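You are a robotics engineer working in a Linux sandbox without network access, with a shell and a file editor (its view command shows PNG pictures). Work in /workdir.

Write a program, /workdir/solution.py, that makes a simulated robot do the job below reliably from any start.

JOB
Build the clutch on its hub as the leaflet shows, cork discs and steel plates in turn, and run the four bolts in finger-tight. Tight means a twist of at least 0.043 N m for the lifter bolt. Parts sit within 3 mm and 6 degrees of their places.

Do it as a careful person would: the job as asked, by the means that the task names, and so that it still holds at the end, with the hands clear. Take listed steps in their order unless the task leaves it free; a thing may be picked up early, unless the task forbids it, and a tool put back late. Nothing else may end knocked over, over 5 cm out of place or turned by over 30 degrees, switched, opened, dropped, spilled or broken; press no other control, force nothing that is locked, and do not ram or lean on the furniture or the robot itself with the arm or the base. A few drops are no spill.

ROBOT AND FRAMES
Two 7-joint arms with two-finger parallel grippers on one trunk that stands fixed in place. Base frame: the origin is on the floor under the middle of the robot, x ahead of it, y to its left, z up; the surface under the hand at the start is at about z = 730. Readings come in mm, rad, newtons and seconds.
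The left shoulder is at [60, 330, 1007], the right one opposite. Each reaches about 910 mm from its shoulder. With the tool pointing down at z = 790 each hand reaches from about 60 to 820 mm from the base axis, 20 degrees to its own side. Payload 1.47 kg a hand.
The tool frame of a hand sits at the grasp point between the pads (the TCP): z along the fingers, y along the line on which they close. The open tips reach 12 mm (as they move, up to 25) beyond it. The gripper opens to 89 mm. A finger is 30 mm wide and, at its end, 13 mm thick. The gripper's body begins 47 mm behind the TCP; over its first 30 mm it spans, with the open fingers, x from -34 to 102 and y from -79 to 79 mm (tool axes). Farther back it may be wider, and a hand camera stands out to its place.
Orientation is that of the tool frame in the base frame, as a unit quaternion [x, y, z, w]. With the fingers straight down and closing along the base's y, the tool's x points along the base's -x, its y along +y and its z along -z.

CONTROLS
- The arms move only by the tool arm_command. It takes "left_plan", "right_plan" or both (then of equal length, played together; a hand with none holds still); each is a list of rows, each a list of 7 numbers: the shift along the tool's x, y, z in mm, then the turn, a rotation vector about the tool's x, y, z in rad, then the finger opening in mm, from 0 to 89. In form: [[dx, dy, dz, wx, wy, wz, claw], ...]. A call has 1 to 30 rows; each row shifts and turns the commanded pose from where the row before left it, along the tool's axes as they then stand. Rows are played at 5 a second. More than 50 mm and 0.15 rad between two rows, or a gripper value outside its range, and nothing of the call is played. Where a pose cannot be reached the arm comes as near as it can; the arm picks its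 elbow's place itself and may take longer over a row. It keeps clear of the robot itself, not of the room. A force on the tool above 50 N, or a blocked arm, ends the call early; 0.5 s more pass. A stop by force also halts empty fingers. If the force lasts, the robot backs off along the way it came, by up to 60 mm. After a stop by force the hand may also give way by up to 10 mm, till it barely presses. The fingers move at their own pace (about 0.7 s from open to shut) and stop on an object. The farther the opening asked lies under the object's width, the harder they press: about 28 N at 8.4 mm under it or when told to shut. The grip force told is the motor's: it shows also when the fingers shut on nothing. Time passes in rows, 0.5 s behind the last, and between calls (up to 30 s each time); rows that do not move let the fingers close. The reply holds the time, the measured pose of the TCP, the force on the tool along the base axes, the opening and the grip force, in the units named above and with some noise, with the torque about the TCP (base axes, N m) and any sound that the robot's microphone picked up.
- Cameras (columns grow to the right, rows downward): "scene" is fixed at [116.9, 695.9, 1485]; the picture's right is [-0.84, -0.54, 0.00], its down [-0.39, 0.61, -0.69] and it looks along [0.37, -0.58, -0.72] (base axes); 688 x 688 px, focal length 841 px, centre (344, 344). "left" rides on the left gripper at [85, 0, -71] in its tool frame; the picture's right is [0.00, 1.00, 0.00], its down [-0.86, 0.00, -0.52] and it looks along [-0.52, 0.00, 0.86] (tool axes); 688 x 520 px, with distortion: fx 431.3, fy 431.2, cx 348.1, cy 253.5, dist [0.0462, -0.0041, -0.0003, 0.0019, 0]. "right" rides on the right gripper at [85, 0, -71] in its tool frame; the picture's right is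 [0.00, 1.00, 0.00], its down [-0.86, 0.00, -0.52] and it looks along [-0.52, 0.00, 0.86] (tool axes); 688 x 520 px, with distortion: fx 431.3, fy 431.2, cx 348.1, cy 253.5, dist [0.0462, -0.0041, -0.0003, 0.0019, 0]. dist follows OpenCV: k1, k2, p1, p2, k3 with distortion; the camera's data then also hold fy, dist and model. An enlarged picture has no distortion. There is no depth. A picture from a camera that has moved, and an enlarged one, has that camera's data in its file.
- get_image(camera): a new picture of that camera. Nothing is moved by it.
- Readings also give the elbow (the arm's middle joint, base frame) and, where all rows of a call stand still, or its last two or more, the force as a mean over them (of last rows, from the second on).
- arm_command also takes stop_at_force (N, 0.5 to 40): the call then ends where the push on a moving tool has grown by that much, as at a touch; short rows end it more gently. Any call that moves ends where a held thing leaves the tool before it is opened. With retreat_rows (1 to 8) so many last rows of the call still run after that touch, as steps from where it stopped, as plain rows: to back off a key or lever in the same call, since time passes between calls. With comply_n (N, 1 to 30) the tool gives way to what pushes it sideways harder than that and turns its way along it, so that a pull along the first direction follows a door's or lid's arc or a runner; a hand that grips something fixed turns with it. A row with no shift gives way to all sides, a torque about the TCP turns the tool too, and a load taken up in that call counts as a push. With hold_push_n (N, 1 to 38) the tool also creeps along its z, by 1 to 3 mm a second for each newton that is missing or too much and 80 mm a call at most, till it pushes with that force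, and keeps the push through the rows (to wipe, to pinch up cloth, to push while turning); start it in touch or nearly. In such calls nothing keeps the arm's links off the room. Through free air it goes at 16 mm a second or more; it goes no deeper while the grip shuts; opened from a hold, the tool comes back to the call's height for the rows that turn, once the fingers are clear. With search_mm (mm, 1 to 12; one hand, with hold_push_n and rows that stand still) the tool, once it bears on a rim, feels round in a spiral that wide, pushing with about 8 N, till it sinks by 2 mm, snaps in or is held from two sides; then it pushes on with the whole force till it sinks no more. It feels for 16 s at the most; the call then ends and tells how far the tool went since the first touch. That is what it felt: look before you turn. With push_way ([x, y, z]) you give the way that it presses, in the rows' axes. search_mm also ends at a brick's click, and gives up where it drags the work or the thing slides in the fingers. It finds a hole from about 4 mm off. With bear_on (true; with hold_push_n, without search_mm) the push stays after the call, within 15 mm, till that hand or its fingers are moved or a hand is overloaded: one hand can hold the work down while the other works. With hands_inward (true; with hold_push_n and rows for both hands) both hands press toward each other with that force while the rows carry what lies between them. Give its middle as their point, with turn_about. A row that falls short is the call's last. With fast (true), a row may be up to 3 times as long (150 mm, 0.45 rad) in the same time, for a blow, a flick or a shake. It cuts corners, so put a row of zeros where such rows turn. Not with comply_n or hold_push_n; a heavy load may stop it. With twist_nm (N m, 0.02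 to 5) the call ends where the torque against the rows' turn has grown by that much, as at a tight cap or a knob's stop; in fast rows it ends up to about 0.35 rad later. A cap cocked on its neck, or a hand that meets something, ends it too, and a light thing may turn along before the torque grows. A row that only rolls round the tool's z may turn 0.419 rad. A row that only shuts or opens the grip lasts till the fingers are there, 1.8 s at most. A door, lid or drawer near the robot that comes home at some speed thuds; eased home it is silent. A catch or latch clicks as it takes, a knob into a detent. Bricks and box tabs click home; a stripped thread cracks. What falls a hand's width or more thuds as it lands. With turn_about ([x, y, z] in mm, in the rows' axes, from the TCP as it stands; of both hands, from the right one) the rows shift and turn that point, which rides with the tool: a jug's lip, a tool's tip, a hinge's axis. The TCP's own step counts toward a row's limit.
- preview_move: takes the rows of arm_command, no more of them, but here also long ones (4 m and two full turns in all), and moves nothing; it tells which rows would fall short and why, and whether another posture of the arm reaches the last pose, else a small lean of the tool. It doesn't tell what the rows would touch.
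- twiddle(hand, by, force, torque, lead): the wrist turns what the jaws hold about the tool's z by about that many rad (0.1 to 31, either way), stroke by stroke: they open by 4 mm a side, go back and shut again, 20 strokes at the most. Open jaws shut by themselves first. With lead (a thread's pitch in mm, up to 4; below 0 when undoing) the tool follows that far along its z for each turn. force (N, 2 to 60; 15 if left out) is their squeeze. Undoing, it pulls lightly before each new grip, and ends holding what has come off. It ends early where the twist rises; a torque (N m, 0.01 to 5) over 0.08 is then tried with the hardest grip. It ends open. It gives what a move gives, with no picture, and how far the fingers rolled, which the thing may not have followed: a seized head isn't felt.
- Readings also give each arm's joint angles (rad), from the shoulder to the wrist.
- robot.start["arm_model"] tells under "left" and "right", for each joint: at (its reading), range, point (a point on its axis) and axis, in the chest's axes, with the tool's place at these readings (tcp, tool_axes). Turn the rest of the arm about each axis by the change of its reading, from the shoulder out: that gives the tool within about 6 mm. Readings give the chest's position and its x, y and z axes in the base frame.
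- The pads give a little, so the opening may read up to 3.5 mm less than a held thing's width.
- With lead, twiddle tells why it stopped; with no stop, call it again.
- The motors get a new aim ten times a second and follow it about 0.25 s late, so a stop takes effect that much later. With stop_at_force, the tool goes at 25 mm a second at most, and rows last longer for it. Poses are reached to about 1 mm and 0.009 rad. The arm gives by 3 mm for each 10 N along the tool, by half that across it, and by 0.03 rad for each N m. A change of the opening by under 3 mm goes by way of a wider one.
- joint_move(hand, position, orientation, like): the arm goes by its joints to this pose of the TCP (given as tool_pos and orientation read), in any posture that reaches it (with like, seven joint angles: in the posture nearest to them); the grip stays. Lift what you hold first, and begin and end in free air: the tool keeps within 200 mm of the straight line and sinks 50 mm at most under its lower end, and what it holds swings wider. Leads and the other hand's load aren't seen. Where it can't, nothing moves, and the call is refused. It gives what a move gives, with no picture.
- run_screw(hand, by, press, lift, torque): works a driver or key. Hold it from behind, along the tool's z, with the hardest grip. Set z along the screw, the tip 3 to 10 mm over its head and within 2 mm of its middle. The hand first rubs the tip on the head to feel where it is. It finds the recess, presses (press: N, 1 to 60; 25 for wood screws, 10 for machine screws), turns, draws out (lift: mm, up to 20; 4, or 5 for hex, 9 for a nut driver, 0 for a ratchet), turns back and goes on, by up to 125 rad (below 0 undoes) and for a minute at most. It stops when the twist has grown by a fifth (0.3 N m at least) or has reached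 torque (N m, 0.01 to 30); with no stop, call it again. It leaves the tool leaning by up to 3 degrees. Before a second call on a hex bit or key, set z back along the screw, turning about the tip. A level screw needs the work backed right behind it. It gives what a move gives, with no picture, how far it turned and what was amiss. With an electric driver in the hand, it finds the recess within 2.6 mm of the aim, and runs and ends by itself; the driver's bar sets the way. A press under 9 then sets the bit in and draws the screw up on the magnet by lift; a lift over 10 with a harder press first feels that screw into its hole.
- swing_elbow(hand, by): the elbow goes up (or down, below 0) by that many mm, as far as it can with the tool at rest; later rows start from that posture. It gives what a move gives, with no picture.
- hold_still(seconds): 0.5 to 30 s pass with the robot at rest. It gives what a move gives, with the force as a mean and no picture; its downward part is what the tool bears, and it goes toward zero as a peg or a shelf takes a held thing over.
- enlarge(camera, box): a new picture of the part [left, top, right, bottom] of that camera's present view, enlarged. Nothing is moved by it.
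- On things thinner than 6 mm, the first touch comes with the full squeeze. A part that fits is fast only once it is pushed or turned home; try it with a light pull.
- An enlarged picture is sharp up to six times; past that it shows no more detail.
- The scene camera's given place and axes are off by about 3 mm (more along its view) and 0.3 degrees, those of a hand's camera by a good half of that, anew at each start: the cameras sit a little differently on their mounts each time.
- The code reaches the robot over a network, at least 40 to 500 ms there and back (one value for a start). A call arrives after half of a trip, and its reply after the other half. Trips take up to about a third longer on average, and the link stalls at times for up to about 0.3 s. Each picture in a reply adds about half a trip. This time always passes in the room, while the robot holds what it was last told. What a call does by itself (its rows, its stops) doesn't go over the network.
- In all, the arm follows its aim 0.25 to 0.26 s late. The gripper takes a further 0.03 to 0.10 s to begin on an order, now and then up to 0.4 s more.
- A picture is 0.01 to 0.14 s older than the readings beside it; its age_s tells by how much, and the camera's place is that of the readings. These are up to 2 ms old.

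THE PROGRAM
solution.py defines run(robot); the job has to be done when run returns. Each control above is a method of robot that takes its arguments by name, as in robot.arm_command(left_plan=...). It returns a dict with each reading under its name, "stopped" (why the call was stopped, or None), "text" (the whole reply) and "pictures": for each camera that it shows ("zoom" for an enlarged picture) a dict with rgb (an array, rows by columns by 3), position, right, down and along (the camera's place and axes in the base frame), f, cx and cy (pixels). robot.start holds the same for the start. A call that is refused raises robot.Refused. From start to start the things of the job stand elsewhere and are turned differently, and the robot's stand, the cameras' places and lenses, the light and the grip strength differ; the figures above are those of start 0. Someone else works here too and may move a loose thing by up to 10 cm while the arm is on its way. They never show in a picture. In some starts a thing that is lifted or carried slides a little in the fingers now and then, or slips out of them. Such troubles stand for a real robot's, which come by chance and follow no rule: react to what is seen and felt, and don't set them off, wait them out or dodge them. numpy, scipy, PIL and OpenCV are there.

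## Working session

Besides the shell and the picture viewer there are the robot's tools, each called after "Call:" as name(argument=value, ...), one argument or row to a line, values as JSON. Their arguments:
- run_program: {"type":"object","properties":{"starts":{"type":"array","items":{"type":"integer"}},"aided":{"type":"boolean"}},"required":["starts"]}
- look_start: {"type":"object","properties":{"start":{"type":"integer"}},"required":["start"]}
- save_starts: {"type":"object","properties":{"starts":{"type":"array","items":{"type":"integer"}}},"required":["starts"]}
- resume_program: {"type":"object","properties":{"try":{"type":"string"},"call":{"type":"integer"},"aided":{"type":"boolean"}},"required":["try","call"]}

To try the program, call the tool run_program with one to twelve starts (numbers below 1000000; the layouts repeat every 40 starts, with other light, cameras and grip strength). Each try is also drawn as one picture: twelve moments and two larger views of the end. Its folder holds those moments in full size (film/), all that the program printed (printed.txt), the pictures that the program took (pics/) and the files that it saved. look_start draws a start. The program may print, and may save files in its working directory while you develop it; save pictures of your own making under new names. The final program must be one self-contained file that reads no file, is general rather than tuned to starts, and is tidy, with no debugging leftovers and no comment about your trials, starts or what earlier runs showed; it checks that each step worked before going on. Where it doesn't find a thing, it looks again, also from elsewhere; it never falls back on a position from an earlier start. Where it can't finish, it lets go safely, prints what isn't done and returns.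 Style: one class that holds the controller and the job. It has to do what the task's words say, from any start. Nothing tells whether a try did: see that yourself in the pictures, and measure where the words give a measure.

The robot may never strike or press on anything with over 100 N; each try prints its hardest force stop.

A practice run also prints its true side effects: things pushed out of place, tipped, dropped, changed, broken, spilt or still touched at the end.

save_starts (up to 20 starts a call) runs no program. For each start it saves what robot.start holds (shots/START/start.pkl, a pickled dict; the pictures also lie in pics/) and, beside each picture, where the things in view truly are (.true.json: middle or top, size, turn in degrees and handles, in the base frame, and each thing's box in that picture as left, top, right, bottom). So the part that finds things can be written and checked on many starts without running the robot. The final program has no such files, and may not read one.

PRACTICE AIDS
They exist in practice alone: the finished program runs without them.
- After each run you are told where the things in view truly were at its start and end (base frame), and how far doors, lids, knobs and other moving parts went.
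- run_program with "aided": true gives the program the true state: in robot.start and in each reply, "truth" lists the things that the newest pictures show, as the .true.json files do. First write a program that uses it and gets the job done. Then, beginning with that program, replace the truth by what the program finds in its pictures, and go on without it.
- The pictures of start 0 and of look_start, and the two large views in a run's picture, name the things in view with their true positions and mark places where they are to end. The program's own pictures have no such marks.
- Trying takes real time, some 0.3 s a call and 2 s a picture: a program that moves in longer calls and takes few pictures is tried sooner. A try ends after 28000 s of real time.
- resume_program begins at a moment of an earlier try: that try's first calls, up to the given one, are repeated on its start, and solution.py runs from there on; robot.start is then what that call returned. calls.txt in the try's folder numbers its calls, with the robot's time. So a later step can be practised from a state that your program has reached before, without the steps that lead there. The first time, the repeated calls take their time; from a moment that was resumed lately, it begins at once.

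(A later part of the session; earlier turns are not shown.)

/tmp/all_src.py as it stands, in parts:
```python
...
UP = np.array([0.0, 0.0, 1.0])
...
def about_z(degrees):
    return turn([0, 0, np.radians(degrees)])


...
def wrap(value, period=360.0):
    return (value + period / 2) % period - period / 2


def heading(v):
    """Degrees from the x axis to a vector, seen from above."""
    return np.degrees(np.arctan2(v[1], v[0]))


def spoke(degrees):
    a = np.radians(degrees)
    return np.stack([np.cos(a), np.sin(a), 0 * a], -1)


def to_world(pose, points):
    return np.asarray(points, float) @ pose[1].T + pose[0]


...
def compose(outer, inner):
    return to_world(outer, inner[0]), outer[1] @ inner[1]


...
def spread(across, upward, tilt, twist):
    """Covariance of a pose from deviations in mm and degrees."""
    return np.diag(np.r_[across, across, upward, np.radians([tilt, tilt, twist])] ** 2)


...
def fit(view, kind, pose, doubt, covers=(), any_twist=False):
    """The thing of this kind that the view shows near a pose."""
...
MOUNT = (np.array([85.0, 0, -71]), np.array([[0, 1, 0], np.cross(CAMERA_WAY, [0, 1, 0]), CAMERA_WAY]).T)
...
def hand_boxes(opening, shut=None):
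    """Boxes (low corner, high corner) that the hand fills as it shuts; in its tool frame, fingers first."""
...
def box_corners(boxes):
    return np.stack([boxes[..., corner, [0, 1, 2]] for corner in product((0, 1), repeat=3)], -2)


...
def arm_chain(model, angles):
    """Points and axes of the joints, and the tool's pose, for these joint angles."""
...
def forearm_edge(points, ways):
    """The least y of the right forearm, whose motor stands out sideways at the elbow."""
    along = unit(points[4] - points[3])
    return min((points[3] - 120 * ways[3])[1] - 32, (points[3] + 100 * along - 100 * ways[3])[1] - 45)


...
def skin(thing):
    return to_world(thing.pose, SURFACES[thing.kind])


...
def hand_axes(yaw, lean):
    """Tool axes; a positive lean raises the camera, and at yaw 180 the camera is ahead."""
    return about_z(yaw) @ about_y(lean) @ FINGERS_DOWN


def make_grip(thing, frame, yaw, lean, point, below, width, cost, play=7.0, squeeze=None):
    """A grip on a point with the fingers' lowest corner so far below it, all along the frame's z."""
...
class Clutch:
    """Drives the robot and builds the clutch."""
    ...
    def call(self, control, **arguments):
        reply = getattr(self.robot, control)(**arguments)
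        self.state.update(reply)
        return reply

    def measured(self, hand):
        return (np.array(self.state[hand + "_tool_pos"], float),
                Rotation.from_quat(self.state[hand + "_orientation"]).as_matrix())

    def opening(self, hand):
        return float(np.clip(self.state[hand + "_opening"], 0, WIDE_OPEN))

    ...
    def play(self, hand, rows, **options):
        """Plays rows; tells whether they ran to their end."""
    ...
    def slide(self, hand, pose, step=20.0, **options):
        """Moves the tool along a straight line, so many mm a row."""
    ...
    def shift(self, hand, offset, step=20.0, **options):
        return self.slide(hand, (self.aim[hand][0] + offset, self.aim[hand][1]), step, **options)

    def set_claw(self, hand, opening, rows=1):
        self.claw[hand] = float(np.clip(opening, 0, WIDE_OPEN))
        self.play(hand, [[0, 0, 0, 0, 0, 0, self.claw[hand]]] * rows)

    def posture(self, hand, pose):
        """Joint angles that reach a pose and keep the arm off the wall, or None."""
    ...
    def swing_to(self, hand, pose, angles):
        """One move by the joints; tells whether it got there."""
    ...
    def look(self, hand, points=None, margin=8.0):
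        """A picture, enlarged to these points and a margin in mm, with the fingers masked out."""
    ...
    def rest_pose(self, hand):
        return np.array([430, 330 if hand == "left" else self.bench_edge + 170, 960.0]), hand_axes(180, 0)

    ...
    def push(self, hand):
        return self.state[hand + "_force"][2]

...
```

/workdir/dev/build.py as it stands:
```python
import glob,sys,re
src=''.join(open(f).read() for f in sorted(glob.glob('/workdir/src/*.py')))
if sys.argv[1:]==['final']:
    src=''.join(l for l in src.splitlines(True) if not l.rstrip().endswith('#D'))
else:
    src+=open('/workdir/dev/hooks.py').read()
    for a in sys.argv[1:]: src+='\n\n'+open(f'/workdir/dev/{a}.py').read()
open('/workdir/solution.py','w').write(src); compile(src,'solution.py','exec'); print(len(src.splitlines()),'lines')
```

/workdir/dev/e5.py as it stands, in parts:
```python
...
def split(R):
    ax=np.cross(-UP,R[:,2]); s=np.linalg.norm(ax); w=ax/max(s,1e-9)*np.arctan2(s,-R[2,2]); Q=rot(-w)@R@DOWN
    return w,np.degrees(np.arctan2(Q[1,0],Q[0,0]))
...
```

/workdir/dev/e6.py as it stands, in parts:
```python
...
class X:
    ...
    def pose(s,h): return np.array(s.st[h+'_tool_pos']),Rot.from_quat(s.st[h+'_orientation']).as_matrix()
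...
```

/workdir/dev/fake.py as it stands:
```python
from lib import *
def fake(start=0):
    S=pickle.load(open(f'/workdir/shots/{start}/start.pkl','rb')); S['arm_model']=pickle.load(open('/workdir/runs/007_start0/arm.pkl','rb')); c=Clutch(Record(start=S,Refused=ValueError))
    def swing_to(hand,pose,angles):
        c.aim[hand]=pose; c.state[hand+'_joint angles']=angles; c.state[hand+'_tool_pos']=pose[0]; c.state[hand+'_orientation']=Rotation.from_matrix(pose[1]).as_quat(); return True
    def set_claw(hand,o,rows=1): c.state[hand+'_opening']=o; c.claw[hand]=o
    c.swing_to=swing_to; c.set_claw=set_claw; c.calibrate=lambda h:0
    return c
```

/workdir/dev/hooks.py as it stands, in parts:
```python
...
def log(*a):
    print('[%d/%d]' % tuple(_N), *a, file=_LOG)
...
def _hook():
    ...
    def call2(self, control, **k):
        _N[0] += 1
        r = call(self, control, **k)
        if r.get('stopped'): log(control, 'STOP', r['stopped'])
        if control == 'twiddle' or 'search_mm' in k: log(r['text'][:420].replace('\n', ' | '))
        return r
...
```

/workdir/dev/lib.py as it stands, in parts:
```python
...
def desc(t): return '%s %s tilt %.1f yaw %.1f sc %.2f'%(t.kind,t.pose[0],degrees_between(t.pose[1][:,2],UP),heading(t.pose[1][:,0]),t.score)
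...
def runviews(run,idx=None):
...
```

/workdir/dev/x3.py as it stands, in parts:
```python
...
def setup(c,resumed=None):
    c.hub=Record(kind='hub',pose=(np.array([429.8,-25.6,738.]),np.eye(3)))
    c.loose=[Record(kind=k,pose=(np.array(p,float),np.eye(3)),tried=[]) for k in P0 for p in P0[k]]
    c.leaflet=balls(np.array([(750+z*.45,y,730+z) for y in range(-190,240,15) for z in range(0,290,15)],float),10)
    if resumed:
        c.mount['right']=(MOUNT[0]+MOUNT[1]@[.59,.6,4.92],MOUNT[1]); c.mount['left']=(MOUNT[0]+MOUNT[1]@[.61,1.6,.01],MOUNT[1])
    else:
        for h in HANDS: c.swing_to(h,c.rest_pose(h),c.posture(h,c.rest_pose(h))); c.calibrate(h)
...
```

View /workdir/view/a.png

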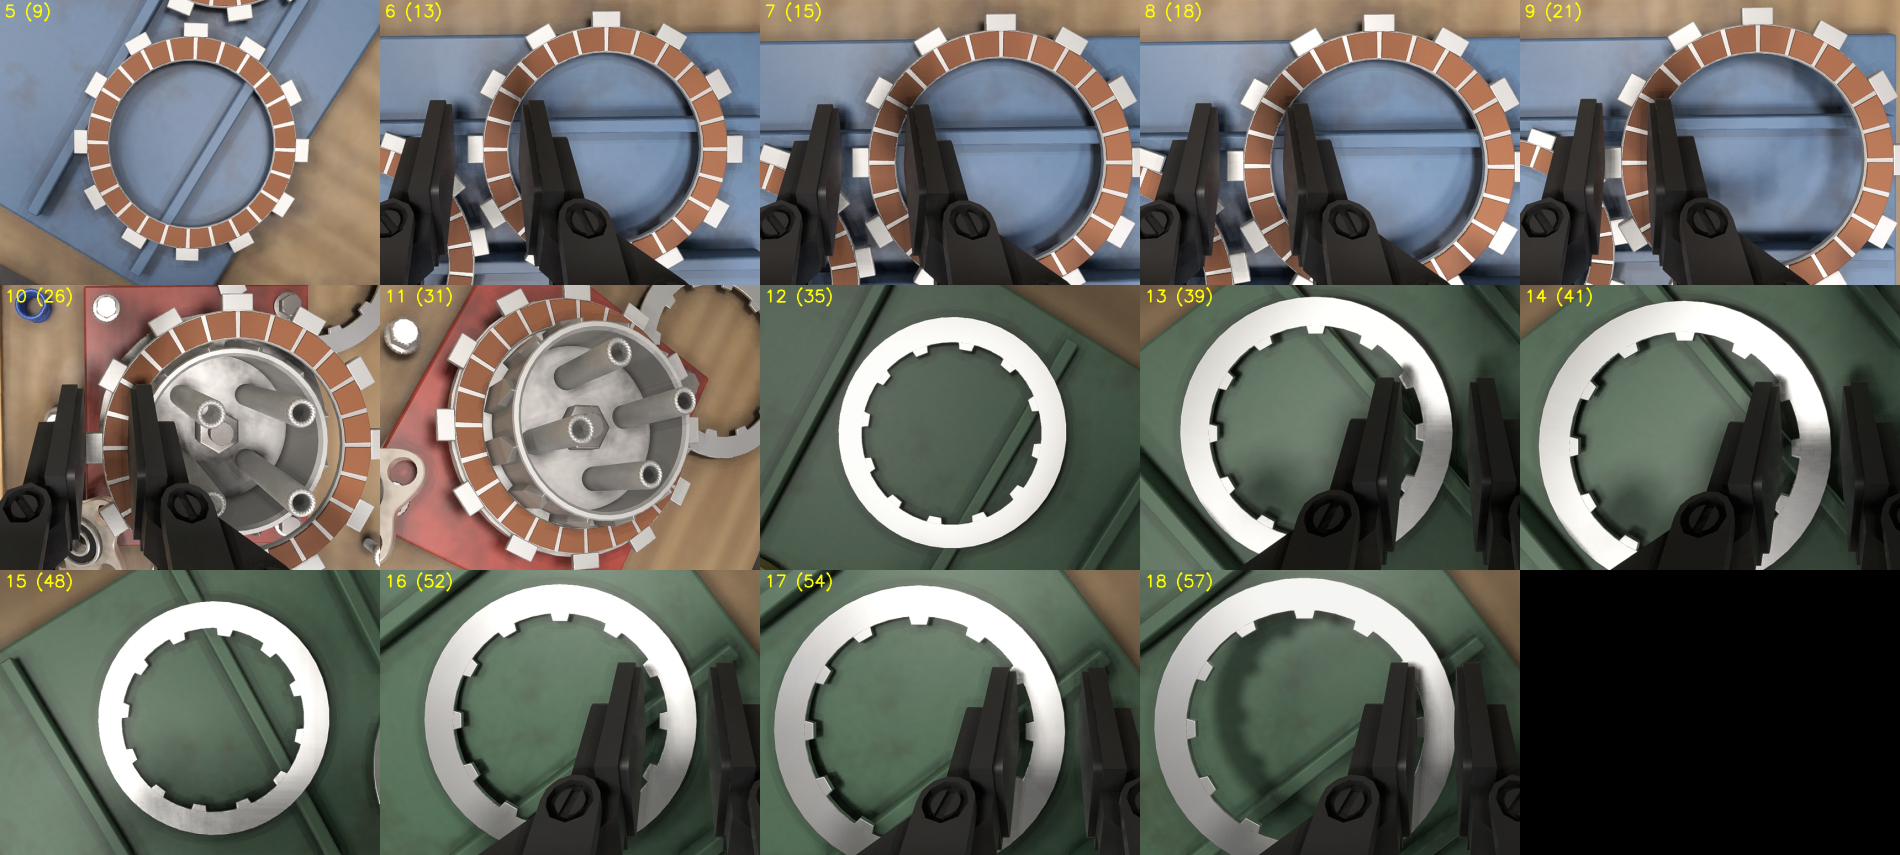

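```bash
cd /workdir && cat dev/x2.py; for r in 017 018 019 020 021; do echo == $r; cut -c1-220 runs/${r}_start0/log.txt 2>/dev/null | tail -22 || cut -c1-220 runs/${r}_start0/printed.txt | tail -22; done
```

```text
def run(robot):
    c=Clutch(robot); h='right'; c.mount[h]=(MOUNT[0]+MOUNT[1]@[.59,.6,4.92],MOUNT[1]); kind='steel'
    def grasp(t,mid,width,first,way,pitch):
        k=max(range(first,360,30),key=lambda k:t.pose[1]@spoke(float(k))@way); u=t.pose[1]@spoke(float(k)); z=-t.pose[1][:,2]; R=np.array([np.cross(u,z),u,z]).T@about_y(pitch)
        return t.pose[0]+mid*u-R@[-15*np.sign(pitch),0,tip_reach(width)],R
    def see(t,s=1.5):
        v=c.look(h,rim(t)); t=fit(v,kind,t.pose,spread(s,s,s,s)); return t,compose(inverse(v.tool),t.pose)
    def find(p):
        jm(c,h,viewpose(p,200,10,200)); t=Record(kind=kind,pose=(np.array(p,float),np.eye(3))); return fit(c.look(h,rim(t,70)),kind,t.pose,spread(4,3,6,3),any_twist=True)
    def attempt(t,mid,width,first,start,closes,push,pitch=0):
        def G(t):
            t.pose=(np.r_[t.pose[0][:2],730],about_z(heading(t.pose[1][:,0]))); return grasp(t,mid,width,first,way,pitch)
        g=G(t); c.set_claw(h,start); jm(c,h,(g[0]+UP*15,g[1])); t,_=see(t,3); g=G(t)
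        c.slide(h,(g[0]+UP*2.5,g[1])); c.play(h,[[0,0,0,0,0,0,c.claw[h]]]*6,hold_push_n=push,push_way=list(-UP@g[1])); f=c.state[h+'_force']; o=[]
        for cl in closes: c.claw[h]=cl; c.play(h,[[0,0,0,0,0,0,cl]]*3); o.append((cl,c.opening(h),c.state[h+'_finger_force'],c.state[h+'_force'][2]))
        c.shift(h,UP*(12+push*.35),2); o.append((c.opening(h),c.state[h+'_finger_force'])); t.pose=(t.pose[0]+UP*6,t.pose[1]); t,L2=see(t,5); log('pitch',pitch,'first',first,'F',f,'push',push,o,'tilt %.1f'%degrees_between(t.pose[1][:,2],UP),'%.2f'%t.score, 'z',t.pose[0][2].round(1))
        if t.pose[0][2]>733:
            p=c.aim[h]; c.shift(h,UP*60); jm(c,h,(p[0]+[-100,150,120],about_z(40)@p[1])); jm(c,h,(p[0]+UP*30,p[1])); c.slide(h,p); t,L3=see(t,2); log('  carried',np.degrees(change_between(L2,L3)[3:]),L3[0]-L2[0],c.opening(h),c.state[h+'_finger_force'])
        c.shift(h,-UP*7,3); c.set_claw(h,start); c.shift(h,UP*40)
        return find(np.r_[t.pose[0][:2],730])
    way=np.array([0,-1.,0]); t=find([697,-366,730]); log(desc(t))
    for pitch in (30,42):
        t=attempt(t,44.2,13.8,0,20,[0],4,pitch)
        t=attempt(t,44.2,13.8,0,20,[11,0],4,pitch)
        t=attempt(t,44.2,13.8,0,20,[9.5],3,pitch)
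        t=attempt(t,45.6,10.9,15,18,[0],4,pitch)
        t=attempt(t,45.6,10.9,15,18,[6.5],3,pitch)
== 017
== 018
[2/1] steel [ 695.3  -364.23  729.68] tilt 0.3 yaw -0.4 sc 0.89
[13/5] arm_command STOP stopped in row 3 (right hand): the held thing left the tool; the commanded pose is now the measured one
[14/6] true -0.6 F [-1.8, -0.2, 4.3] push 4 pitch 0 [(11.1, 0.1, 3.6), (0.1, 10.7, 3.0)] after 0.1 [ -0.73 -41.23  27.01] 0.4 0.76
[31/12] true -0.6 F [-4.6, 0.0, 10.6] push 10 pitch 0 [(11.6, 0.6, 10.9), (0.0, 21.8, 10.9)] after 0.0 [ -1.22 -41.9   26.93] 0.4 0.77
[47/18] true -0.5 F [-4.1, 0.3, 9.7] push 10 pitch 0 [(0.2, 22.1, 8.5)] after 0.2 [ -1.69 -43.47  26.68] 0.3 0.74
[61/22] arm_command STOP stopped in row 1 (right hand): the force on the tool passed its limit at 50 N (the readings are from after the stop); the commanded pose is now the measured one
[64/24] true -0.5 F [-13.7, 0.6, 26.2] push 25 pitch 0 [(13.3, 6.4, 24.9), (0.1, 23.1, 1.8)] after 0.1 [ -0.82 -44.27  33.72] 1.0 0.76
[80/30] true -0.5 F [-13.1, -0.1, 24.2] push 25 pitch 0 [(0.0, 0.8, 25.5)] after 0.0 [ -1.24 -41.94  25.73] 1.7 0.73
[87/31] joint_move STOP stopped (right hand): the arm was blocked; the commanded pose is now the measured one
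== 019
[2/1] steel [ 695.31 -364.22  729.69] tilt 0.3 yaw -0.4 sc 0.89
[16/5] mid 0 first 15 F [-1.8, -0.4, 3.6] push 3 [(52, 52.4, 1.0, 4.8), (55.5, 55.4, 0.1, 0.6), (59, 59.2, 0.1, 0.2), (63, 63.0, 0.0, 0.9), (70, 70.0, 0.1, -0.2)] after 70.0 0.0 [-1.9  -0.37 24.02] [-2.05 -0.06 24.35] [-
[31/10] mid 0 first 15 F [-1.1, -1.0, 3.2] push 3 [(60, 60.4, 0.0, 3.4)] after 60.4 0.0 [-1.    0.87 24.28] [-0.15  1.21 23.34] [-1.24  0.97 32.11] 0.4 0.81 z 728.4860658709247
[46/15] mid 0 first 15 F [-3.7, -0.4, 9.7] push 8 [(66, 66.2, 0.1, 0.2)] after 66.2 0.0 [ 0.15  0.14 23.86] [ 0.09  0.34 24.06] [ 0.08  2.25 28.73] 0.5 0.80 z 729.4694996374168
[62/20] mid 0 first 0 F [-1.5, 0.0, 3.8] push 3 [(62, 61.6, 0.0, -0.3), (66, 65.6, 0.0, 0.0)] after 65.6 0.0 [-0.36  0.08 23.64] [-0.28 -0.09 23.69] [-0.5  -0.03 32.2 ] 0.3 0.79 z 730.0637431661219
[78/25] mid 43.1 first 15 F [-2.0, 0.5, 3.0] push 4 [(18, 17.5, 0.8, 3.3), (14.5, 13.6, 0.0, 4.9)] after 13.6 0.1 [  1.23 -42.19  25.95] [  0.5  -43.05  26.9 ] [  1.11 -43.73  33.23] 0.2 0.81 z 730.709225329114
[94/30] mid 43.1 first 15 F [-7.7, 0.7, 14.7] push 15 [(18, 16.7, 0.0, 13.3), (14.5, 14.6, 1.3, 12.4)] after 13.9 0.6 [ -0.34 -42.01  25.83] [ -1.27 -43.05  26.35] [  0.01 -43.27  27.12] 0.1 0.81 z 729.9594056202961
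[110/35] mid 44.2 first 0 F [-8.1, 0.2, 15.3] push 15 [(16, 15.0, 0.1, 14.2), (12.6, 12.9, 1.2, 14.7)] after 12.5 0.0 [ -0.78 -43.82  25.9 ] [ -1.56 -44.42  26.08] [ -0.18 -44.1   26.98] 0.3 0.80 z 728.4237774511951
== 020
[2/1] steel [ 695.31 -364.22  729.69] tilt 0.3 yaw -0.4 sc 0.89
[11/4] arm_command STOP stopped in row 7 (right hand): the held thing left the tool; the commanded pose is now the measured one
[12/5] pitch 15 first 0 F [-2.4, -0.1, 3.9] push 4 [(11, 13.3, 4.0, 2.8), (10.9, 0.0)] pad corner 1.89 tilt 0.4 0.86 z 729.9
[27/10] pitch 30 first 0 F [-2.6, 0.2, 5.7] push 4 [(11, 13.5, 5.3, 2.7), (13.5, 5.2)] pad corner 1.66 tilt 0.3 0.86 z 740.2
[42/15] pitch 30 first 15 F [-3.2, -1.3, 11.7] push 10 [(8, 10.8, 15.2, 8.2), (10.8, 15.0)] pad corner 1.59 tilt 0.5 0.87 z 736.2
[56/19] arm_command STOP stopped in row 9 (right hand): the held thing left the tool; the commanded pose is now the measured one
[57/20] pitch 15 first 0 F [-7.2, 1.8, 14.3] push 15 [(11, 10.5, 1.5, 13.3), (11.3, 0.9)] pad corner 1.66 tilt 0.2 0.85 z 729.1
[72/24] arm_command STOP stopped in row 11 (right hand): the held thing left the tool; the commanded pose is now the measured one
[73/25] pitch 0 first 15 F [-15.2, 2.4, 25.1] push 25 [(18, 17.8, 0.2, 23.9), (13, 12.3, 1.6, 21.2), (12.3, 0.1)] pad corner 1.71 tilt 0.3 0.81 z 730.0
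[88/29] arm_command STOP stopped in row 11 (right hand): the held thing left the tool; the commanded pose is now the measured one
[89/30] pitch 0 first 0 F [-14.7, 0.7, 25.3] push 25 [(16, 15.2, 0.2, 24.1), (11, 11.2, 2.6, 22.7), (10.5, 0.1)] pad corner 1.77 tilt 0.2 0.82 z 728.3
[104/35] pitch 0 first 15 F [-7.6, -2.7, 26.8] push 25 [(61, 60.8, 0.0, 0.5), (60.8, 0.0)] pad corner 3.02 tilt 0.3 0.80 z 730.0
== 021
[2/1] steel [ 695.31 -364.22  729.69] tilt 0.3 yaw -0.4 sc 0.89
[8/2] arm_command STOP stopped in row 3 (right hand): the held thing left the tool; the commanded pose is now the measured one
[10/3] pitch 30 first 0 F [-2.6, 0.1, 4.9] push 4 [(0, 0.0, 21.0, 1.3), (0.0, 20.8)] tilt 0.4 0.92 z 729.1
[23/5] arm_command STOP stopped in row 4 (right hand): the held thing left the tool; the commanded pose is now the measured one
[24/6] pitch 30 first 0 F [-1.6, 1.0, 4.5] push 4 [(11, 13.6, 8.9, 5.9), (0, 0.1, 22.1, 5.0), (0.1, 22.3)] tilt 0.4 0.91 z 729.1
[37/9] pitch 30 first 0 F [-1.5, 0.5, 3.4] push 3 [(9.5, 13.7, 8.9, 2.5), (13.7, 8.6)] tilt 0.2 0.89 z 739.4
[42/10]   carried [ 0.38 -0.16 -0.21] [-0.22  0.01 -0.17] 13.7 8.9
```

```bash
cd /workdir && cat > dev/x5.py <<'EOF'
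def run(robot):
    c=Clutch(robot); setup(c,True); h='left'
    c.swing_to(h,c.rest_pose(h),c.posture(h,c.rest_pose(h))); c.set_claw(h,20)
    for lean in (0,10,20,30,45,60,-20):
        R=hand_axes(90,lean); low=(box_corners(hand_boxes(20)[:1])[0]@R.T)[:,2].min()
        p=(np.array([680,260,730-low+8]),R); c.swing_to(h,p,c.posture(h,p)); c.shift(h,-5*UP)
        c.play(h,[[0,0,0,0,0,0,20]]*8,hold_push_n=3,push_way=list(-UP@R)); Z=[];F=[]
        for k in range(10):
            c.call('hold_still',seconds=.5); m=c.measured(h); Z.append(to_world(m,box_corners(hand_boxes(c.opening(h))[:2]).reshape(-1,3))[:,2].min()); F.append(c.push(h))
        log(lean,'model corner z %.2f +- %.2f  F %.1f'%(np.mean(Z)-730,np.std(Z),np.mean(F))); c.shift(h,15*UP)
EOF
python3 dev/build.py x3 x5
```

```text
1154 lines
```

Call:
run_program(
  starts=[0],
)

```text
start 0: the program ran to its end; ended at 119 s after 100 calls; force stops 0; side effects: none; picture: runs/023_start0/film.png
truly, at the start (base frame, mm): cork clutch disc middle [474.0, 383.0, 744.0], turned 106.0 degrees; steel clutch plate middle [481.0, -411.0, 741.0], turned -176.0 degrees; cork clutch disc middle [396.0, 196.0, 744.0], turned 178.0 degrees; steel clutch plate middle [370.0, -107.0, 738.0], turned -40.0 degrees; cork clutch disc middle [597.0, 355.0, 741.0], turned -44.0 degrees; steel clutch plate middle [563.0, -309.0, 741.0], turned -100.0 degrees; cork clutch disc middle [503.0, 240.0, 744.0], turned -172.0 degrees; gold pressure plate middle [418.0, -262.0, 749.0], turned 74.0 degrees; blue coil spring middle [515.0, -84.0, 741.0], turned -16.0 degrees; blue coil spring middle [641.0, -110.0, 747.0], turned 123.0 degrees; blue coil spring middle [672.0, 117.0, 741.0], turned -106.0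 degrees; blue coil spring middle [618.0, 57.0, 747.0], turned -165.0 degrees; star plate middle [493.0, 38.0, 743.0], turned 93.0 degrees; lifter bolt middle [718.0, -96.0, 741.0], turned 109.0 degrees; lifter bolt middle [332.0, 49.0, 741.0], turned 38.0 degrees; lifter bolt middle [709.0, -281.0, 741.0], turned 83.0 degrees
truly, at the end (base frame, mm): cork clutch disc middle [474.0, 383.0, 744.0], turned 106.0 degrees; steel clutch plate middle [481.0, -411.0, 741.0], turned -176.0 degrees; cork clutch disc middle [396.0, 196.0, 744.0], turned 178.0 degrees; steel clutch plate middle [370.0, -107.0, 738.0], turned -40.0 degrees; cork clutch disc middle [597.0, 355.0, 741.0], turned -44.0 degrees; steel clutch plate middle [563.0, -309.0, 741.0], turned -100.0 degrees; cork clutch disc middle [503.0, 240.0, 744.0], turned -172.0 degrees; gold pressure plate middle [418.0, -262.0, 749.0], turned 74.0 degrees; blue coil spring middle [515.0, -84.0, 741.0], turned -16.0 degrees; blue coil spring middle [641.0, -110.0, 747.0], turned 123.0 degrees; blue coil spring middle [672.0, 117.0, 741.0], turned -106.0 degrees; blue coil spring middle [618.0, 57.0, 747.0], turned -165.0 degrees; star plate middle [493.0, 38.0, 743.0], turned 93.0 degrees; lifter bolt middle [718.0, -96.0, 741.0], turned 109.0 degrees; lifter bolt middle [332.0, 49.0, 741.0], turned 38.0 degrees; lifter bolt middle [709.0, -281.0, 741.0], turned 83.0 degrees
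```

```bash
cd /workdir && cat runs/023_start0/log.txt
```

```text
[15/0] 0 model corner z -0.04 +- 0.00  F 3.0
[29/0] 10 model corner z -0.35 +- 0.00  F 2.8
[43/0] 20 model corner z -1.50 +- 0.00  F 3.8
[57/0] 30 model corner z -0.11 +- 0.00  F 3.8
[71/0] 45 model corner z -0.23 +- 0.00  F 2.5
[85/0] 60 model corner z -0.70 +- 0.00  F 3.4
[99/0] -20 model corner z -0.58 +- 0.00  F 2.3
```

```bash
cd /workdir && head -5 runs/021_start0/calls.txt | cut -c1-200; wc -l runs/0{17,18,21}_start0/calls.txt; grep -n -i resum runs/021_start0/*.txt | head; ls runs/021_start0; sed -n '1,200p' runs/021_start0/calls.txt | cut -c1-70 | tail -50 | head -12; cat dev/xlib.py | cut -c1-200
```

```text
1 3.7 s joint_move
2 3.8 s enlarge
3 4.0 s enlarge
4 5.5 s joint_move
5 5.6 s enlarge
  188 runs/017_start0/calls.txt
  274 runs/018_start0/calls.txt
  236 runs/021_start0/calls.txt
  698 total
calls.txt
film
film.png
log.txt
pics
printed.txt
solution.py
views.pk
151 173.1 s arm_command
152 174.2 s arm_command
153 174.2 s enlarge
154 175.4 s arm_command
155 176.8 s arm_command
156 177.9 s arm_command
157 180.0 s joint_move
158 180.1 s enlarge
159 181.1 s arm_command
160 183.2 s joint_move
161 183.3 s enlarge
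162 184.2 s arm_command
import numpy as np, pickle, time, os
from scipy.spatial.transform import Rotation as Rot
np.set_printoptions(precision=2,suppress=True,linewidth=200)
DOWN=Rot.from_quat([0,1,0,0]).as_matrix()
def Rz(a): return Rot.from_euler('z',a,degrees=True).as_matrix()
def Ry(a): return Rot.from_euler('y',a,degrees=True).as_matrix()
def Rx(a): return Rot.from_euler('x',a,degrees=True).as_matrix()
CAM=np.array([85,0,-71.]); ALONG=np.array([-.517,0,.856])
class X:
    def __init__(s,robot):
        s.r=robot; s.st=dict(robot.start); s.log=[]; s.grip={h:s.st[h+'_opening'] for h in('left','right')}
    def call(s,name,tag=None,**k):
        t=time.time(); r=getattr(s.r,name)(**k); 
        s.st.update({a:b for a,b in r.items()})
        s.log.append(dict(name=name,tag=tag,args=k,real=time.time()-t,state={a:b for a,b in s.st.items() if a not in('pictures','arm_model')},pics=r.get('pictures')))
        return r
    def save(s,n='log.pkl'): pickle.dump(s.log,open(n,'wb'))
    def pose(s,h): return np.array(s.st[h+'_tool_pos']),Rot.from_quat(s.st[h+'_orientation']).as_matrix()
    def jm(s,h,p,R,**k): return s.call('joint_move',hand=h,position=[float(x) for x in p],orientation=[float(x) for x in Rot.from_matrix(R).as_quat()],**k)
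    def go(s,h,p=None,R=None,grip=None,step=30,tail=0,**k):
        p0,R0=s.pose(h); p=p0 if p is None else np.array(p,float); R=R0 if R is None else R
        if grip is not None: s.grip[h]=grip
        w=Rot.from_matrix(R0.T@R).as_rotvec(); n=int(max(1,np.ceil(np.linalg.norm(p-p0)/step),np.ceil(np.linalg.norm(w)/.14)))
        rows=[];Rc=R0
        for i in range(n):
            rows.append([*map(float,Rc.T@(p-p0)/n),*map(float,w/n),float(s.grip[h])]); Rc=Rc@Rot.from_rotvec(w/n).as_matrix()
        rows+=[[0,0,0,0,0,0,float(s.grip[h])]]*tail
        for i in range(0,len(rows),30): r=s.call('arm_command',**{h+'_plan':rows[i:i+30]},**k)
        return r
    def rows(s,h,rows,**k): return s.call('arm_command',**{h+'_plan':rows},**k)
    def setgrip(s,h,g): s.grip[h]=g; return s.rows(h,[[0,0,0,0,0,0,g]])
    def aim(s,h,t,dist,yaw,tilt,jm=False):
        R=Rz(yaw)@Ry(tilt)@DOWN; p=np.array(t)-R@(CAM+dist*ALONG)
        if jm: s.jm(h,p,R)
        else: s.go(h,p,R,tail=1)
    def zoom(s,h,t,rad,tag=None):
        p,R=s.pose(h); c=p+R@CAM; al=R@ALONG; ri=R[:,1]; dn=np.cross(al,ri); d=np.array(t)-c; z=d@al
        u=348+431*(d@ri)/z; v=253.5+431*(d@dn)/z; w=431*rad/z
        return s.call('enlarge',tag=tag,camera=h,box=[int(max(0,u-w*4/3)),int(max(0,v-w)),int(min(688,u+w*4/3)),int(min(520,v+w))])
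```

```bash
cd /workdir && tail -3 runs/017_start0/calls.txt; sed -n 186,191p runs/021_start0/calls.txt; cat > dev/x5.py <<'EOF'
def run(robot):
    c=Clutch(robot); setup(c,True); h='right'; c.loose=[]
    def jm(p): assert c.swing_to(h,p,c.posture(h,p))
    def find(p):
        c.set_claw(h,60); R=hand_axes(200,25); jm((np.array(p)+UP*210-R@MOUNT[0],R)); t=Record(kind='steel',pose=(np.r_[p[:2],730],np.eye(3)))
        t=fit(c.look(h,skin(t),20),'steel',t.pose,spread(6,1,1,3),any_twist=True); t.pose=(np.r_[t.pose[0][:2],730],about_z(heading(t.pose[1][:,0]))); return t
    t=find(np.array([695,-364,730.]))
    for lean,first,squeezes in ((45,0,(4.5,6,7.5,14)),(45,15,(4.5,6,7.5,11)),(30,0,(4.5,6,7.5,14)),(54,0,(4.5,6,7.5,14))):
        a=min(range(first,360,30),key=lambda a:abs(wrap(a+heading(t.pose[1][:,0])-90))); inner=40.1 if first else 37.3; w=51.1-inner
        g=make_grip(t,t.pose[1],a+90,lean,to_world(t.pose,spoke(float(a))*(inner+51.1)/2+UP),1.0,w,0)
        c.set_claw(h,g.opening); p=compose(t.pose,g.local); jm((p[0]+UP*15,p[1])); c.slide(h,(p[0]+2*UP,p[1]))
        c.play(h,[[0,0,0,0,0,0,c.claw[h]]]*6,hold_push_n=4,push_way=list(-UP@p[1])); o=[]
        c.set_claw(h,w-squeezes[0],2); o.append((c.opening(h),c.state[h+'_finger_force'])); c.shift(h,UP*12,3); p=c.aim[h]
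        for s in squeezes:
            c.set_claw(h,w-s,2)
            if c.opening(h)<w-3: o.append(('lost shutting',s)); break
            c.play(h,[[*(p[1].T@d),0,0,0,c.claw[h]] for d in ([0,0,30],[0,0,-30],[0,30,0],[0,-30,0],[-30,0,0],[30,0,0])]); o.append((s,c.opening(h),c.state[h+'_finger_force']))
            if c.opening(h)<w-3: break
        log(lean,first,o)
        if c.opening(h)>w-3: c.shift(h,-UP*10,3)
        c.set_claw(h,g.opening); c.shift(h,UP*40); t=find(t.pose[0]); log(desc(t))
EOF
python3 dev/build.py x3 x5
```

```text
186 214.7 s arm_command
187 216.8 s joint_move
188 216.9 s enlarge
186 206.6 s arm_command
187 216.8 s joint_move
188 217.7 s joint_move
189 217.7 s enlarge
190 219.2 s arm_command
191 221.0 s joint_move
1165 lines
```

Call:
resume_program(
  try="017_start0",
  call=187,
)

```text
start 0: the program ran to its end; ended at 294 s after 62 calls; force stops 0; side effects: none; picture: runs/024_start0/film.png
truly, at the start (base frame, mm): cork clutch disc middle [474.0, 383.0, 744.0], turned 106.0 degrees; steel clutch plate middle [481.0, -411.0, 741.0], turned -176.0 degrees; cork clutch disc middle [396.0, 196.0, 744.0], turned 178.0 degrees; steel clutch plate middle [370.0, -107.0, 738.0], turned -40.0 degrees; cork clutch disc middle [597.0, 355.0, 741.0], turned -44.0 degrees; steel clutch plate middle [563.0, -309.0, 741.0], turned -100.0 degrees; cork clutch disc middle [503.0, 240.0, 744.0], turned -172.0 degrees; gold pressure plate middle [418.0, -262.0, 749.0], turned 74.0 degrees; blue coil spring middle [515.0, -84.0, 741.0], turned -16.0 degrees; blue coil spring middle [641.0, -110.0, 747.0], turned 123.0 degrees; blue coil spring middle [672.0, 117.0, 741.0], turned -106.0 degrees; blue coil spring middle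 [618.0, 57.0, 747.0], turned -165.0 degrees; star plate middle [493.0, 38.0, 743.0], turned 93.0 degrees; lifter bolt middle [718.0, -96.0, 741.0], turned 109.0 degrees; lifter bolt middle [332.0, 49.0, 741.0], turned 38.0 degrees; lifter bolt middle [709.0, -281.0, 741.0], turned 83.0 degrees
truly, at the end (base frame, mm): cork clutch disc middle [474.0, 383.0, 744.0], turned 106.0 degrees; steel clutch plate middle [691.0, -361.0, 731.0], turned 93.0 degrees; cork clutch disc middle [396.0, 196.0, 744.0], turned 178.0 degrees; steel clutch plate middle [369.0, -107.0, 738.0], turned -41.0 degrees; cork clutch disc middle [597.0, 355.0, 741.0], turned -44.0 degrees; steel clutch plate middle [559.0, -312.0, 741.0], turned -101.0 degrees; cork clutch disc middle [503.0, 240.0, 744.0], turned -172.0 degrees; gold pressure plate middle [415.0, -263.0, 748.0], turned 73.0 degrees; blue coil spring middle [515.0, -84.0, 741.0], turned -16.0 degrees; blue coil spring middle [641.0, -110.0, 747.0], turned 123.0 degrees; blue coil spring middle [672.0, 117.0, 741.0], turned -106.0 degrees; blue coil spring middle [618.0, 57.0, 747.0], turned -165.0 degrees; star plate middle [493.0, 38.0, 743.0], turned 93.0 degrees; lifter bolt middle [718.0, -96.0, 741.0], turned 109.0 degrees; lifter bolt middle [332.0, 49.0, 741.0], turned 38.0 degrees; lifter bolt middle [716.0, -272.0, 736.0], turned 142.0 degrees
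```

```bash
cd /workdir && cat runs/024_start0/log.txt
```

```text
[13/1] 45 0 [(14.0, 11.8), (4.5, 14.0, 11.8), (6, 7.3, 0.8)]
[18/2] steel [ 692.58 -357.32  730.  ] tilt 0.0 yaw -0.0 sc 0.85
[30/2] arm_command STOP stopped in row 2 (right hand): the held thing left the tool; the commanded pose is now the measured one
[30/2] 45 15 [(10.8, 15.6), (4.5, 10.8, 15.2), (6, 10.5, 14.3), (7.5, 2.3, 0.2)]
[35/3] steel [ 694.79 -361.63  730.  ] tilt 0.0 yaw 2.4 sc 0.85
[43/3] arm_command STOP stopped in row 4 (right hand): the held thing left the tool; the commanded pose is now the measured one
[43/3] 30 0 [(13.5, 11.8), (4.5, 8.2, 0.1)]
[48/4] steel [ 692.38 -356.43  730.  ] tilt 0.0 yaw -0.1 sc 0.83
[57/4] arm_command STOP stopped in row 2 (right hand): the held thing left the tool; the commanded pose is now the measured one
[57/4] 54 0 [(13.8, 12.4), (4.5, 13.8, 10.8), ('lost shutting', 6)]
[62/5] steel [ 690.44 -361.11  730.  ] tilt 0.0 yaw 2.9 sc 0.85
```

```bash
cd /workdir && python3 - <<'EOF'
s=open('dev/x5.py').read()
s=s.replace("for lean,first,squeezes in ((45,0,(4.5,6,7.5,14)),(45,15,(4.5,6,7.5,11)),(30,0,(4.5,6,7.5,14)),(54,0,(4.5,6,7.5,14))):","for lean,first,squeezes,push in [(45,f,(s,),p) for p in (3,9) for f in (0,15) for s in (3.3,5,7,11)]+[(37,15,(4.5,),4),(37,0,(4.5,),4),(30,15,(4.5,),4)]:")
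s=s.replace("hold_push_n=4","hold_push_n=push").replace("c.set_claw(h,w-s,2)\n","pass\n").replace("log(lean,first,o)","log(lean,first,push,o)").replace("; log(desc(t))","").replace("c.shift(h,UP*12,3)","c.shift(h,UP*(12+push*.3),3)")
s=s.replace("heading(t.pose[1][:,0])-90)","heading(t.pose[1][:,0])+90)").replace("a+90,lean","a-90,lean")
open('dev/x5.py','w').write(s)
EOF
python3 dev/build.py x3 x5
```

```text
1165 lines
```

Call:
resume_program(
  try="017_start0",
  call=187,
)

```text
start 0: the program crashed; ended at 223 s after 5 calls; force stops 0; side effects: none; picture: runs/025_start0/film.png
truly, at the start (base frame, mm): cork clutch disc middle [474.0, 383.0, 744.0], turned 106.0 degrees; steel clutch plate middle [481.0, -411.0, 741.0], turned -176.0 degrees; cork clutch disc middle [396.0, 196.0, 744.0], turned 178.0 degrees; steel clutch plate middle [370.0, -107.0, 738.0], turned -40.0 degrees; cork clutch disc middle [597.0, 355.0, 741.0], turned -44.0 degrees; steel clutch plate middle [563.0, -309.0, 741.0], turned -100.0 degrees; cork clutch disc middle [503.0, 240.0, 744.0], turned -172.0 degrees; gold pressure plate middle [418.0, -262.0, 749.0], turned 74.0 degrees; blue coil spring middle [515.0, -84.0, 741.0], turned -16.0 degrees; blue coil spring middle [641.0, -110.0, 747.0], turned 123.0 degrees; blue coil spring middle [672.0, 117.0, 741.0], turned -106.0 degrees; blue coil spring middle [618.0, 57.0, 747.0], turned -165.0 degrees; star plate middle [493.0, 38.0, 743.0], turned 93.0 degrees; lifter bolt middle [718.0, -96.0, 741.0], turned 109.0 degrees; lifter bolt middle [332.0, 49.0, 741.0], turned 38.0 degrees; lifter bolt middle [709.0, -281.0, 741.0], turned 83.0 degrees
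truly, at the end (base frame, mm): cork clutch disc middle [474.0, 383.0, 744.0], turned 106.0 degrees; steel clutch plate middle [695.0, -364.0, 731.0], turned 90.0 degrees; cork clutch disc middle [396.0, 196.0, 744.0], turned 178.0 degrees; steel clutch plate middle [370.0, -107.0, 738.0], turned -40.0 degrees; cork clutch disc middle [597.0, 355.0, 741.0], turned -44.0 degrees; steel clutch plate middle [560.0, -312.0, 741.0], turned -101.0 degrees; cork clutch disc middle [503.0, 240.0, 744.0], turned -172.0 degrees; gold pressure plate middle [415.0, -263.0, 748.0], turned 73.0 degrees; blue coil spring middle [515.0, -84.0, 741.0], turned -16.0 degrees; blue coil spring middle [641.0, -110.0, 747.0], turned 123.0 degrees; blue coil spring middle [672.0, 117.0, 741.0], turned -106.0 degrees; blue coil spring middle [618.0, 57.0, 747.0], turned -165.0 degrees; star plate middle [493.0, 38.0, 743.0], turned 93.0 degrees; lifter bolt middle [718.0, -96.0, 741.0], turned 109.0 degrees; lifter bolt middle [332.0, 49.0, 741.0], turned 38.0 degrees; lifter bolt middle [709.0, -281.0, 741.0], turned 83.0 degrees
Traceback (most recent call last):
  File "solution.py", line 1155, in run
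    c.set_claw(h,g.opening); p=compose(t.pose,g.local); jm((p[0]+UP*15,p[1])); c.slide(h,(p[0]+2*UP,p[1]))
                                                        ~~^^^^^^^^^^^^^^^^^^^
  File "solution.py", line 1147, in jm
    def jm(p): assert c.swing_to(h,p,c.posture(h,p))
                      ~~~~~~~~~~^^^^^^^^^^^^^^^^^^^^
AssertionError
```

```bash
cd /workdir && cut -c1-110 runs/025_start0/log.txt
```

```text
[5/1] joint_move STOP stopped (right hand): the arm was blocked (forearm on something outside); the commanded 
```

```bash
cd /workdir/dev && cat > /tmp/q.py <<'EOF'
from fake import *
c=fake(); h='right'
t=Record(kind='steel',pose=(np.array([695,-364,730.]),np.eye(3)))
g=make_grip(t,t.pose[1],-180,45,to_world(t.pose,spoke(-90.)*44.2+UP),1.0,13.8,0); p=compose(t.pose,g.local); p=(p[0]+15*UP,p[1])
q=c.posture(h,p); print(p,np.degrees(q)); P,W,_=arm_chain(c.arms[h],q); print(P); print(W); print(forearm_edge(P,W))
v=runviews('025')[1]; print(np.degrees(v.q)); 
for s in np.linspace(0,1,6):
    P,W,_=arm_chain(c.arms[h],np.array(v.q)*(1-s)+q*s); print(forearm_edge(P,W).round(),P[3],P[4],P[6])
EOF
PYTHONPATH=. python3 /tmp/q.py; ls ../runs/025_start0/film
```

```text
00_215s.png
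01_215s.png
02_215s.png
03_215s.png
04_215s.png
05_215s.png
06_223s.png
07_223s.png
08_223s.png
09_223s.png
10_223s.png
11_223s.pngTraceback (most recent call last):
  File "/tmp/q.py", line 1, in <module>
    from fake import *
  File "/workdir/dev/fake.py", line 1, in <module>
    from lib import *
  File "/workdir/dev/lib.py", line 3, in <module>
    from mont import mont
  File "/workdir/dev/mont.py", line 1, in <module>
    import sys, cv2, numpy as np
ModuleNotFoundError: No module named 'cv2'
```

View /workdir/runs/025_start0/film.png

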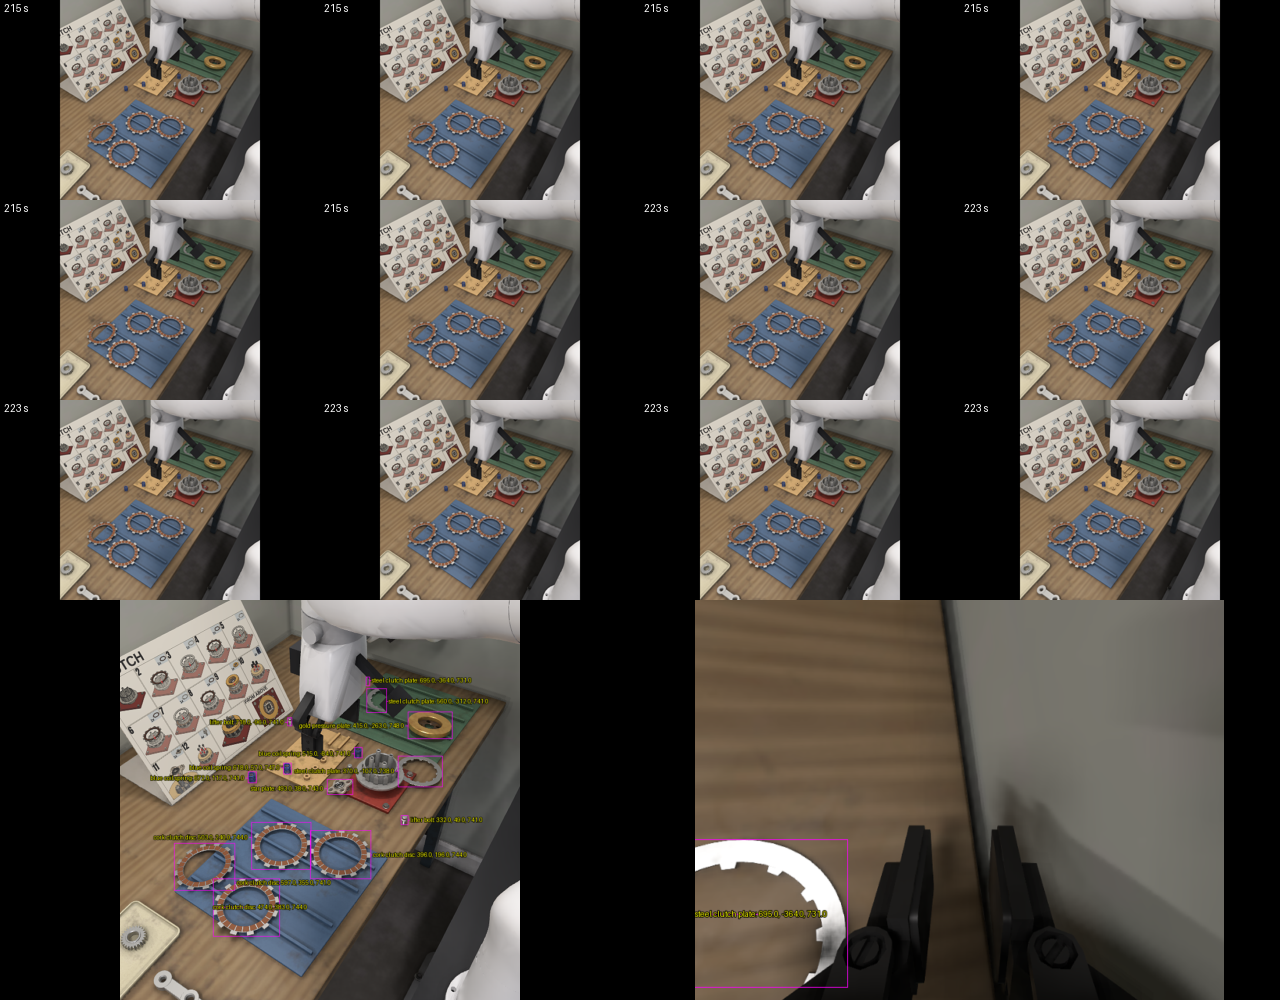

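```bash
cd /workdir/dev && cp /tmp/q.py q.py && python3 q.py
```

```text
(array([ 688.4 , -408.2 ,  774.23]), array([[ 0.71,  0.  ,  0.71],
       [ 0.  , -1.  ,  0.  ],
       [ 0.71,  0.  , -0.71]])) [   5.78   37.83  -10.63  104.53  137.8     9.66 -135.48]
[[  61.   -329.8  1007.4 ]
 [  61.   -329.8  1007.4 ]
 [ 239.8  -311.68 1238.87]
 [ 281.28 -317.2  1207.15]
 [ 552.2  -354.88  987.04]
 [ 552.2  -354.88  987.04]
 [ 582.41 -408.18  880.09]]
[[ 0.    0.    1.  ]
 [-0.1   0.99  0.  ]
 [ 0.61  0.06  0.79]
 [ 0.05  0.99 -0.11]
 [ 0.61 -0.12 -0.78]
 [ 0.5  -0.71  0.5 ]
 [ 0.71 -0.   -0.71]]
-472.18461276423113
[ -0.4   22.    -5.21 118.2   36.33  20.68 -56.72]
-489.0 [ 219.19 -335.64 1259.44] [ 496.42 -368.36 1046.51] [ 592.   -401.54  976.1 ]
-487.0 [ 232.88 -333.01 1250.36] [ 508.66 -366.59 1035.69] [ 596.49 -412.29  962.27]
-484.0 [ 245.98 -329.82 1240.56] [ 520.39 -364.37 1024.29] [ 596.54 -420.03  944.94]
-481.0 [ 258.45 -326.09 1230.06] [ 531.58 -361.69 1012.35] [ 593.1  -422.76  924.73]
-477.0 [ 270.23 -321.87 1218.92] [ 542.19 -358.53  999.92] [ 587.74 -419.04  902.67]
-472.0 [ 281.28 -317.2  1207.15] [ 552.2  -354.88  987.04] [ 582.41 -408.18  880.09]
```

```bash
cd /workdir && python3 - <<'EOF'
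s=open('dev/hooks.py').read()
s=s.replace("""        if r.get('stopped'): log(control, 'STOP', r['stopped'])
""","""        if r.get('stopped'): log(control, 'STOP', r['stopped'].split(';')[0].split('(the readings')[0])
        if control == 'joint_move':
            q = np.array(r[k['hand'] + '_joint angles'])
            if abs(q - k['like']).max() > 0.04: log('JOINTS DIFFER', np.degrees(q).round(), 'asked', np.degrees(k['like']).round(), r[k['hand'] + '_tool_pos'], r[k['hand'] + '_elbow'])
""")
s=s.replace("linewidth=200)","linewidth=200, legacy='1.25')")
open('dev/hooks.py','w').write(s)
s=open('dev/x5.py').read()
s=s.replace("    for lean,first,squeezes,push in","""    g=make_grip(t,np.eye(3),-180,45,t.pose[0]+[0,-44,1],1.0,13.8,0); p=compose(t.pose,g.local); p=(p[0]+15*UP,p[1]); c.set_claw(h,21); c.swing_to(h,p,c.posture(h,p)); t=find(t.pose[0])
    for lean,first,squeezes,push in""")
s=s.replace("heading(t.pose[1][:,0])+90)","heading(t.pose[1][:,0])-90)").replace("a-90,lean","a+90,lean")
open('dev/x5.py','w').write(s)
EOF
python3 dev/build.py x3 x5
```

```text
1169 lines
```

Call:
resume_program(
  try="017_start0",
  call=187,
)

```text
start 0: the program ran to its end; ended at 589 s after 253 calls; force stops 0; side effects: none; picture: runs/026_start0/film.png
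truly, at the start (base frame, mm): cork clutch disc middle [474.0, 383.0, 744.0], turned 106.0 degrees; steel clutch plate middle [481.0, -411.0, 741.0], turned -176.0 degrees; cork clutch disc middle [396.0, 196.0, 744.0], turned 178.0 degrees; steel clutch plate middle [370.0, -107.0, 738.0], turned -40.0 degrees; cork clutch disc middle [597.0, 355.0, 741.0], turned -44.0 degrees; steel clutch plate middle [563.0, -309.0, 741.0], turned -100.0 degrees; cork clutch disc middle [503.0, 240.0, 744.0], turned -172.0 degrees; gold pressure plate middle [418.0, -262.0, 749.0], turned 74.0 degrees; blue coil spring middle [515.0, -84.0, 741.0], turned -16.0 degrees; blue coil spring middle [641.0, -110.0, 747.0], turned 123.0 degrees; blue coil spring middle [672.0, 117.0, 741.0], turned -106.0 degrees; blue coil spring middle [618.0, 57.0, 747.0], turned -165.0 degrees; star plate middle [493.0, 38.0, 743.0], turned 93.0 degrees; lifter bolt middle [718.0, -96.0, 741.0], turned 109.0 degrees; lifter bolt middle [332.0, 49.0, 741.0], turned 38.0 degrees; lifter bolt middle [709.0, -281.0, 741.0], turned 83.0 degrees
truly, at the end (base frame, mm): cork clutch disc middle [474.0, 383.0, 744.0], turned 106.0 degrees; steel clutch plate middle [679.0, -338.0, 731.0], turned 104.0 degrees; cork clutch disc middle [396.0, 196.0, 744.0], turned 178.0 degrees; steel clutch plate middle [369.0, -107.0, 738.0], turned -41.0 degrees; cork clutch disc middle [597.0, 355.0, 741.0], turned -44.0 degrees; steel clutch plate middle [557.0, -312.0, 741.0], turned -101.0 degrees; cork clutch disc middle [503.0, 240.0, 744.0], turned -172.0 degrees; gold pressure plate middle [413.0, -262.0, 748.0], turned 72.0 degrees; blue coil spring middle [515.0, -84.0, 741.0], turned -16.0 degrees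; blue coil spring middle [641.0, -110.0, 747.0], turned 123.0 degrees; blue coil spring middle [672.0, 117.0, 741.0], turned -106.0 degrees; blue coil spring middle [618.0, 57.0, 747.0], turned -165.0 degrees; star plate middle [493.0, 38.0, 743.0], turned 93.0 degrees; lifter bolt middle [718.0, -96.0, 741.0], turned 109.0 degrees; lifter bolt middle [332.0, 49.0, 741.0], turned 38.0 degrees; lifter bolt middle [718.0, -251.0, 737.0], turned -173.0 degrees
```

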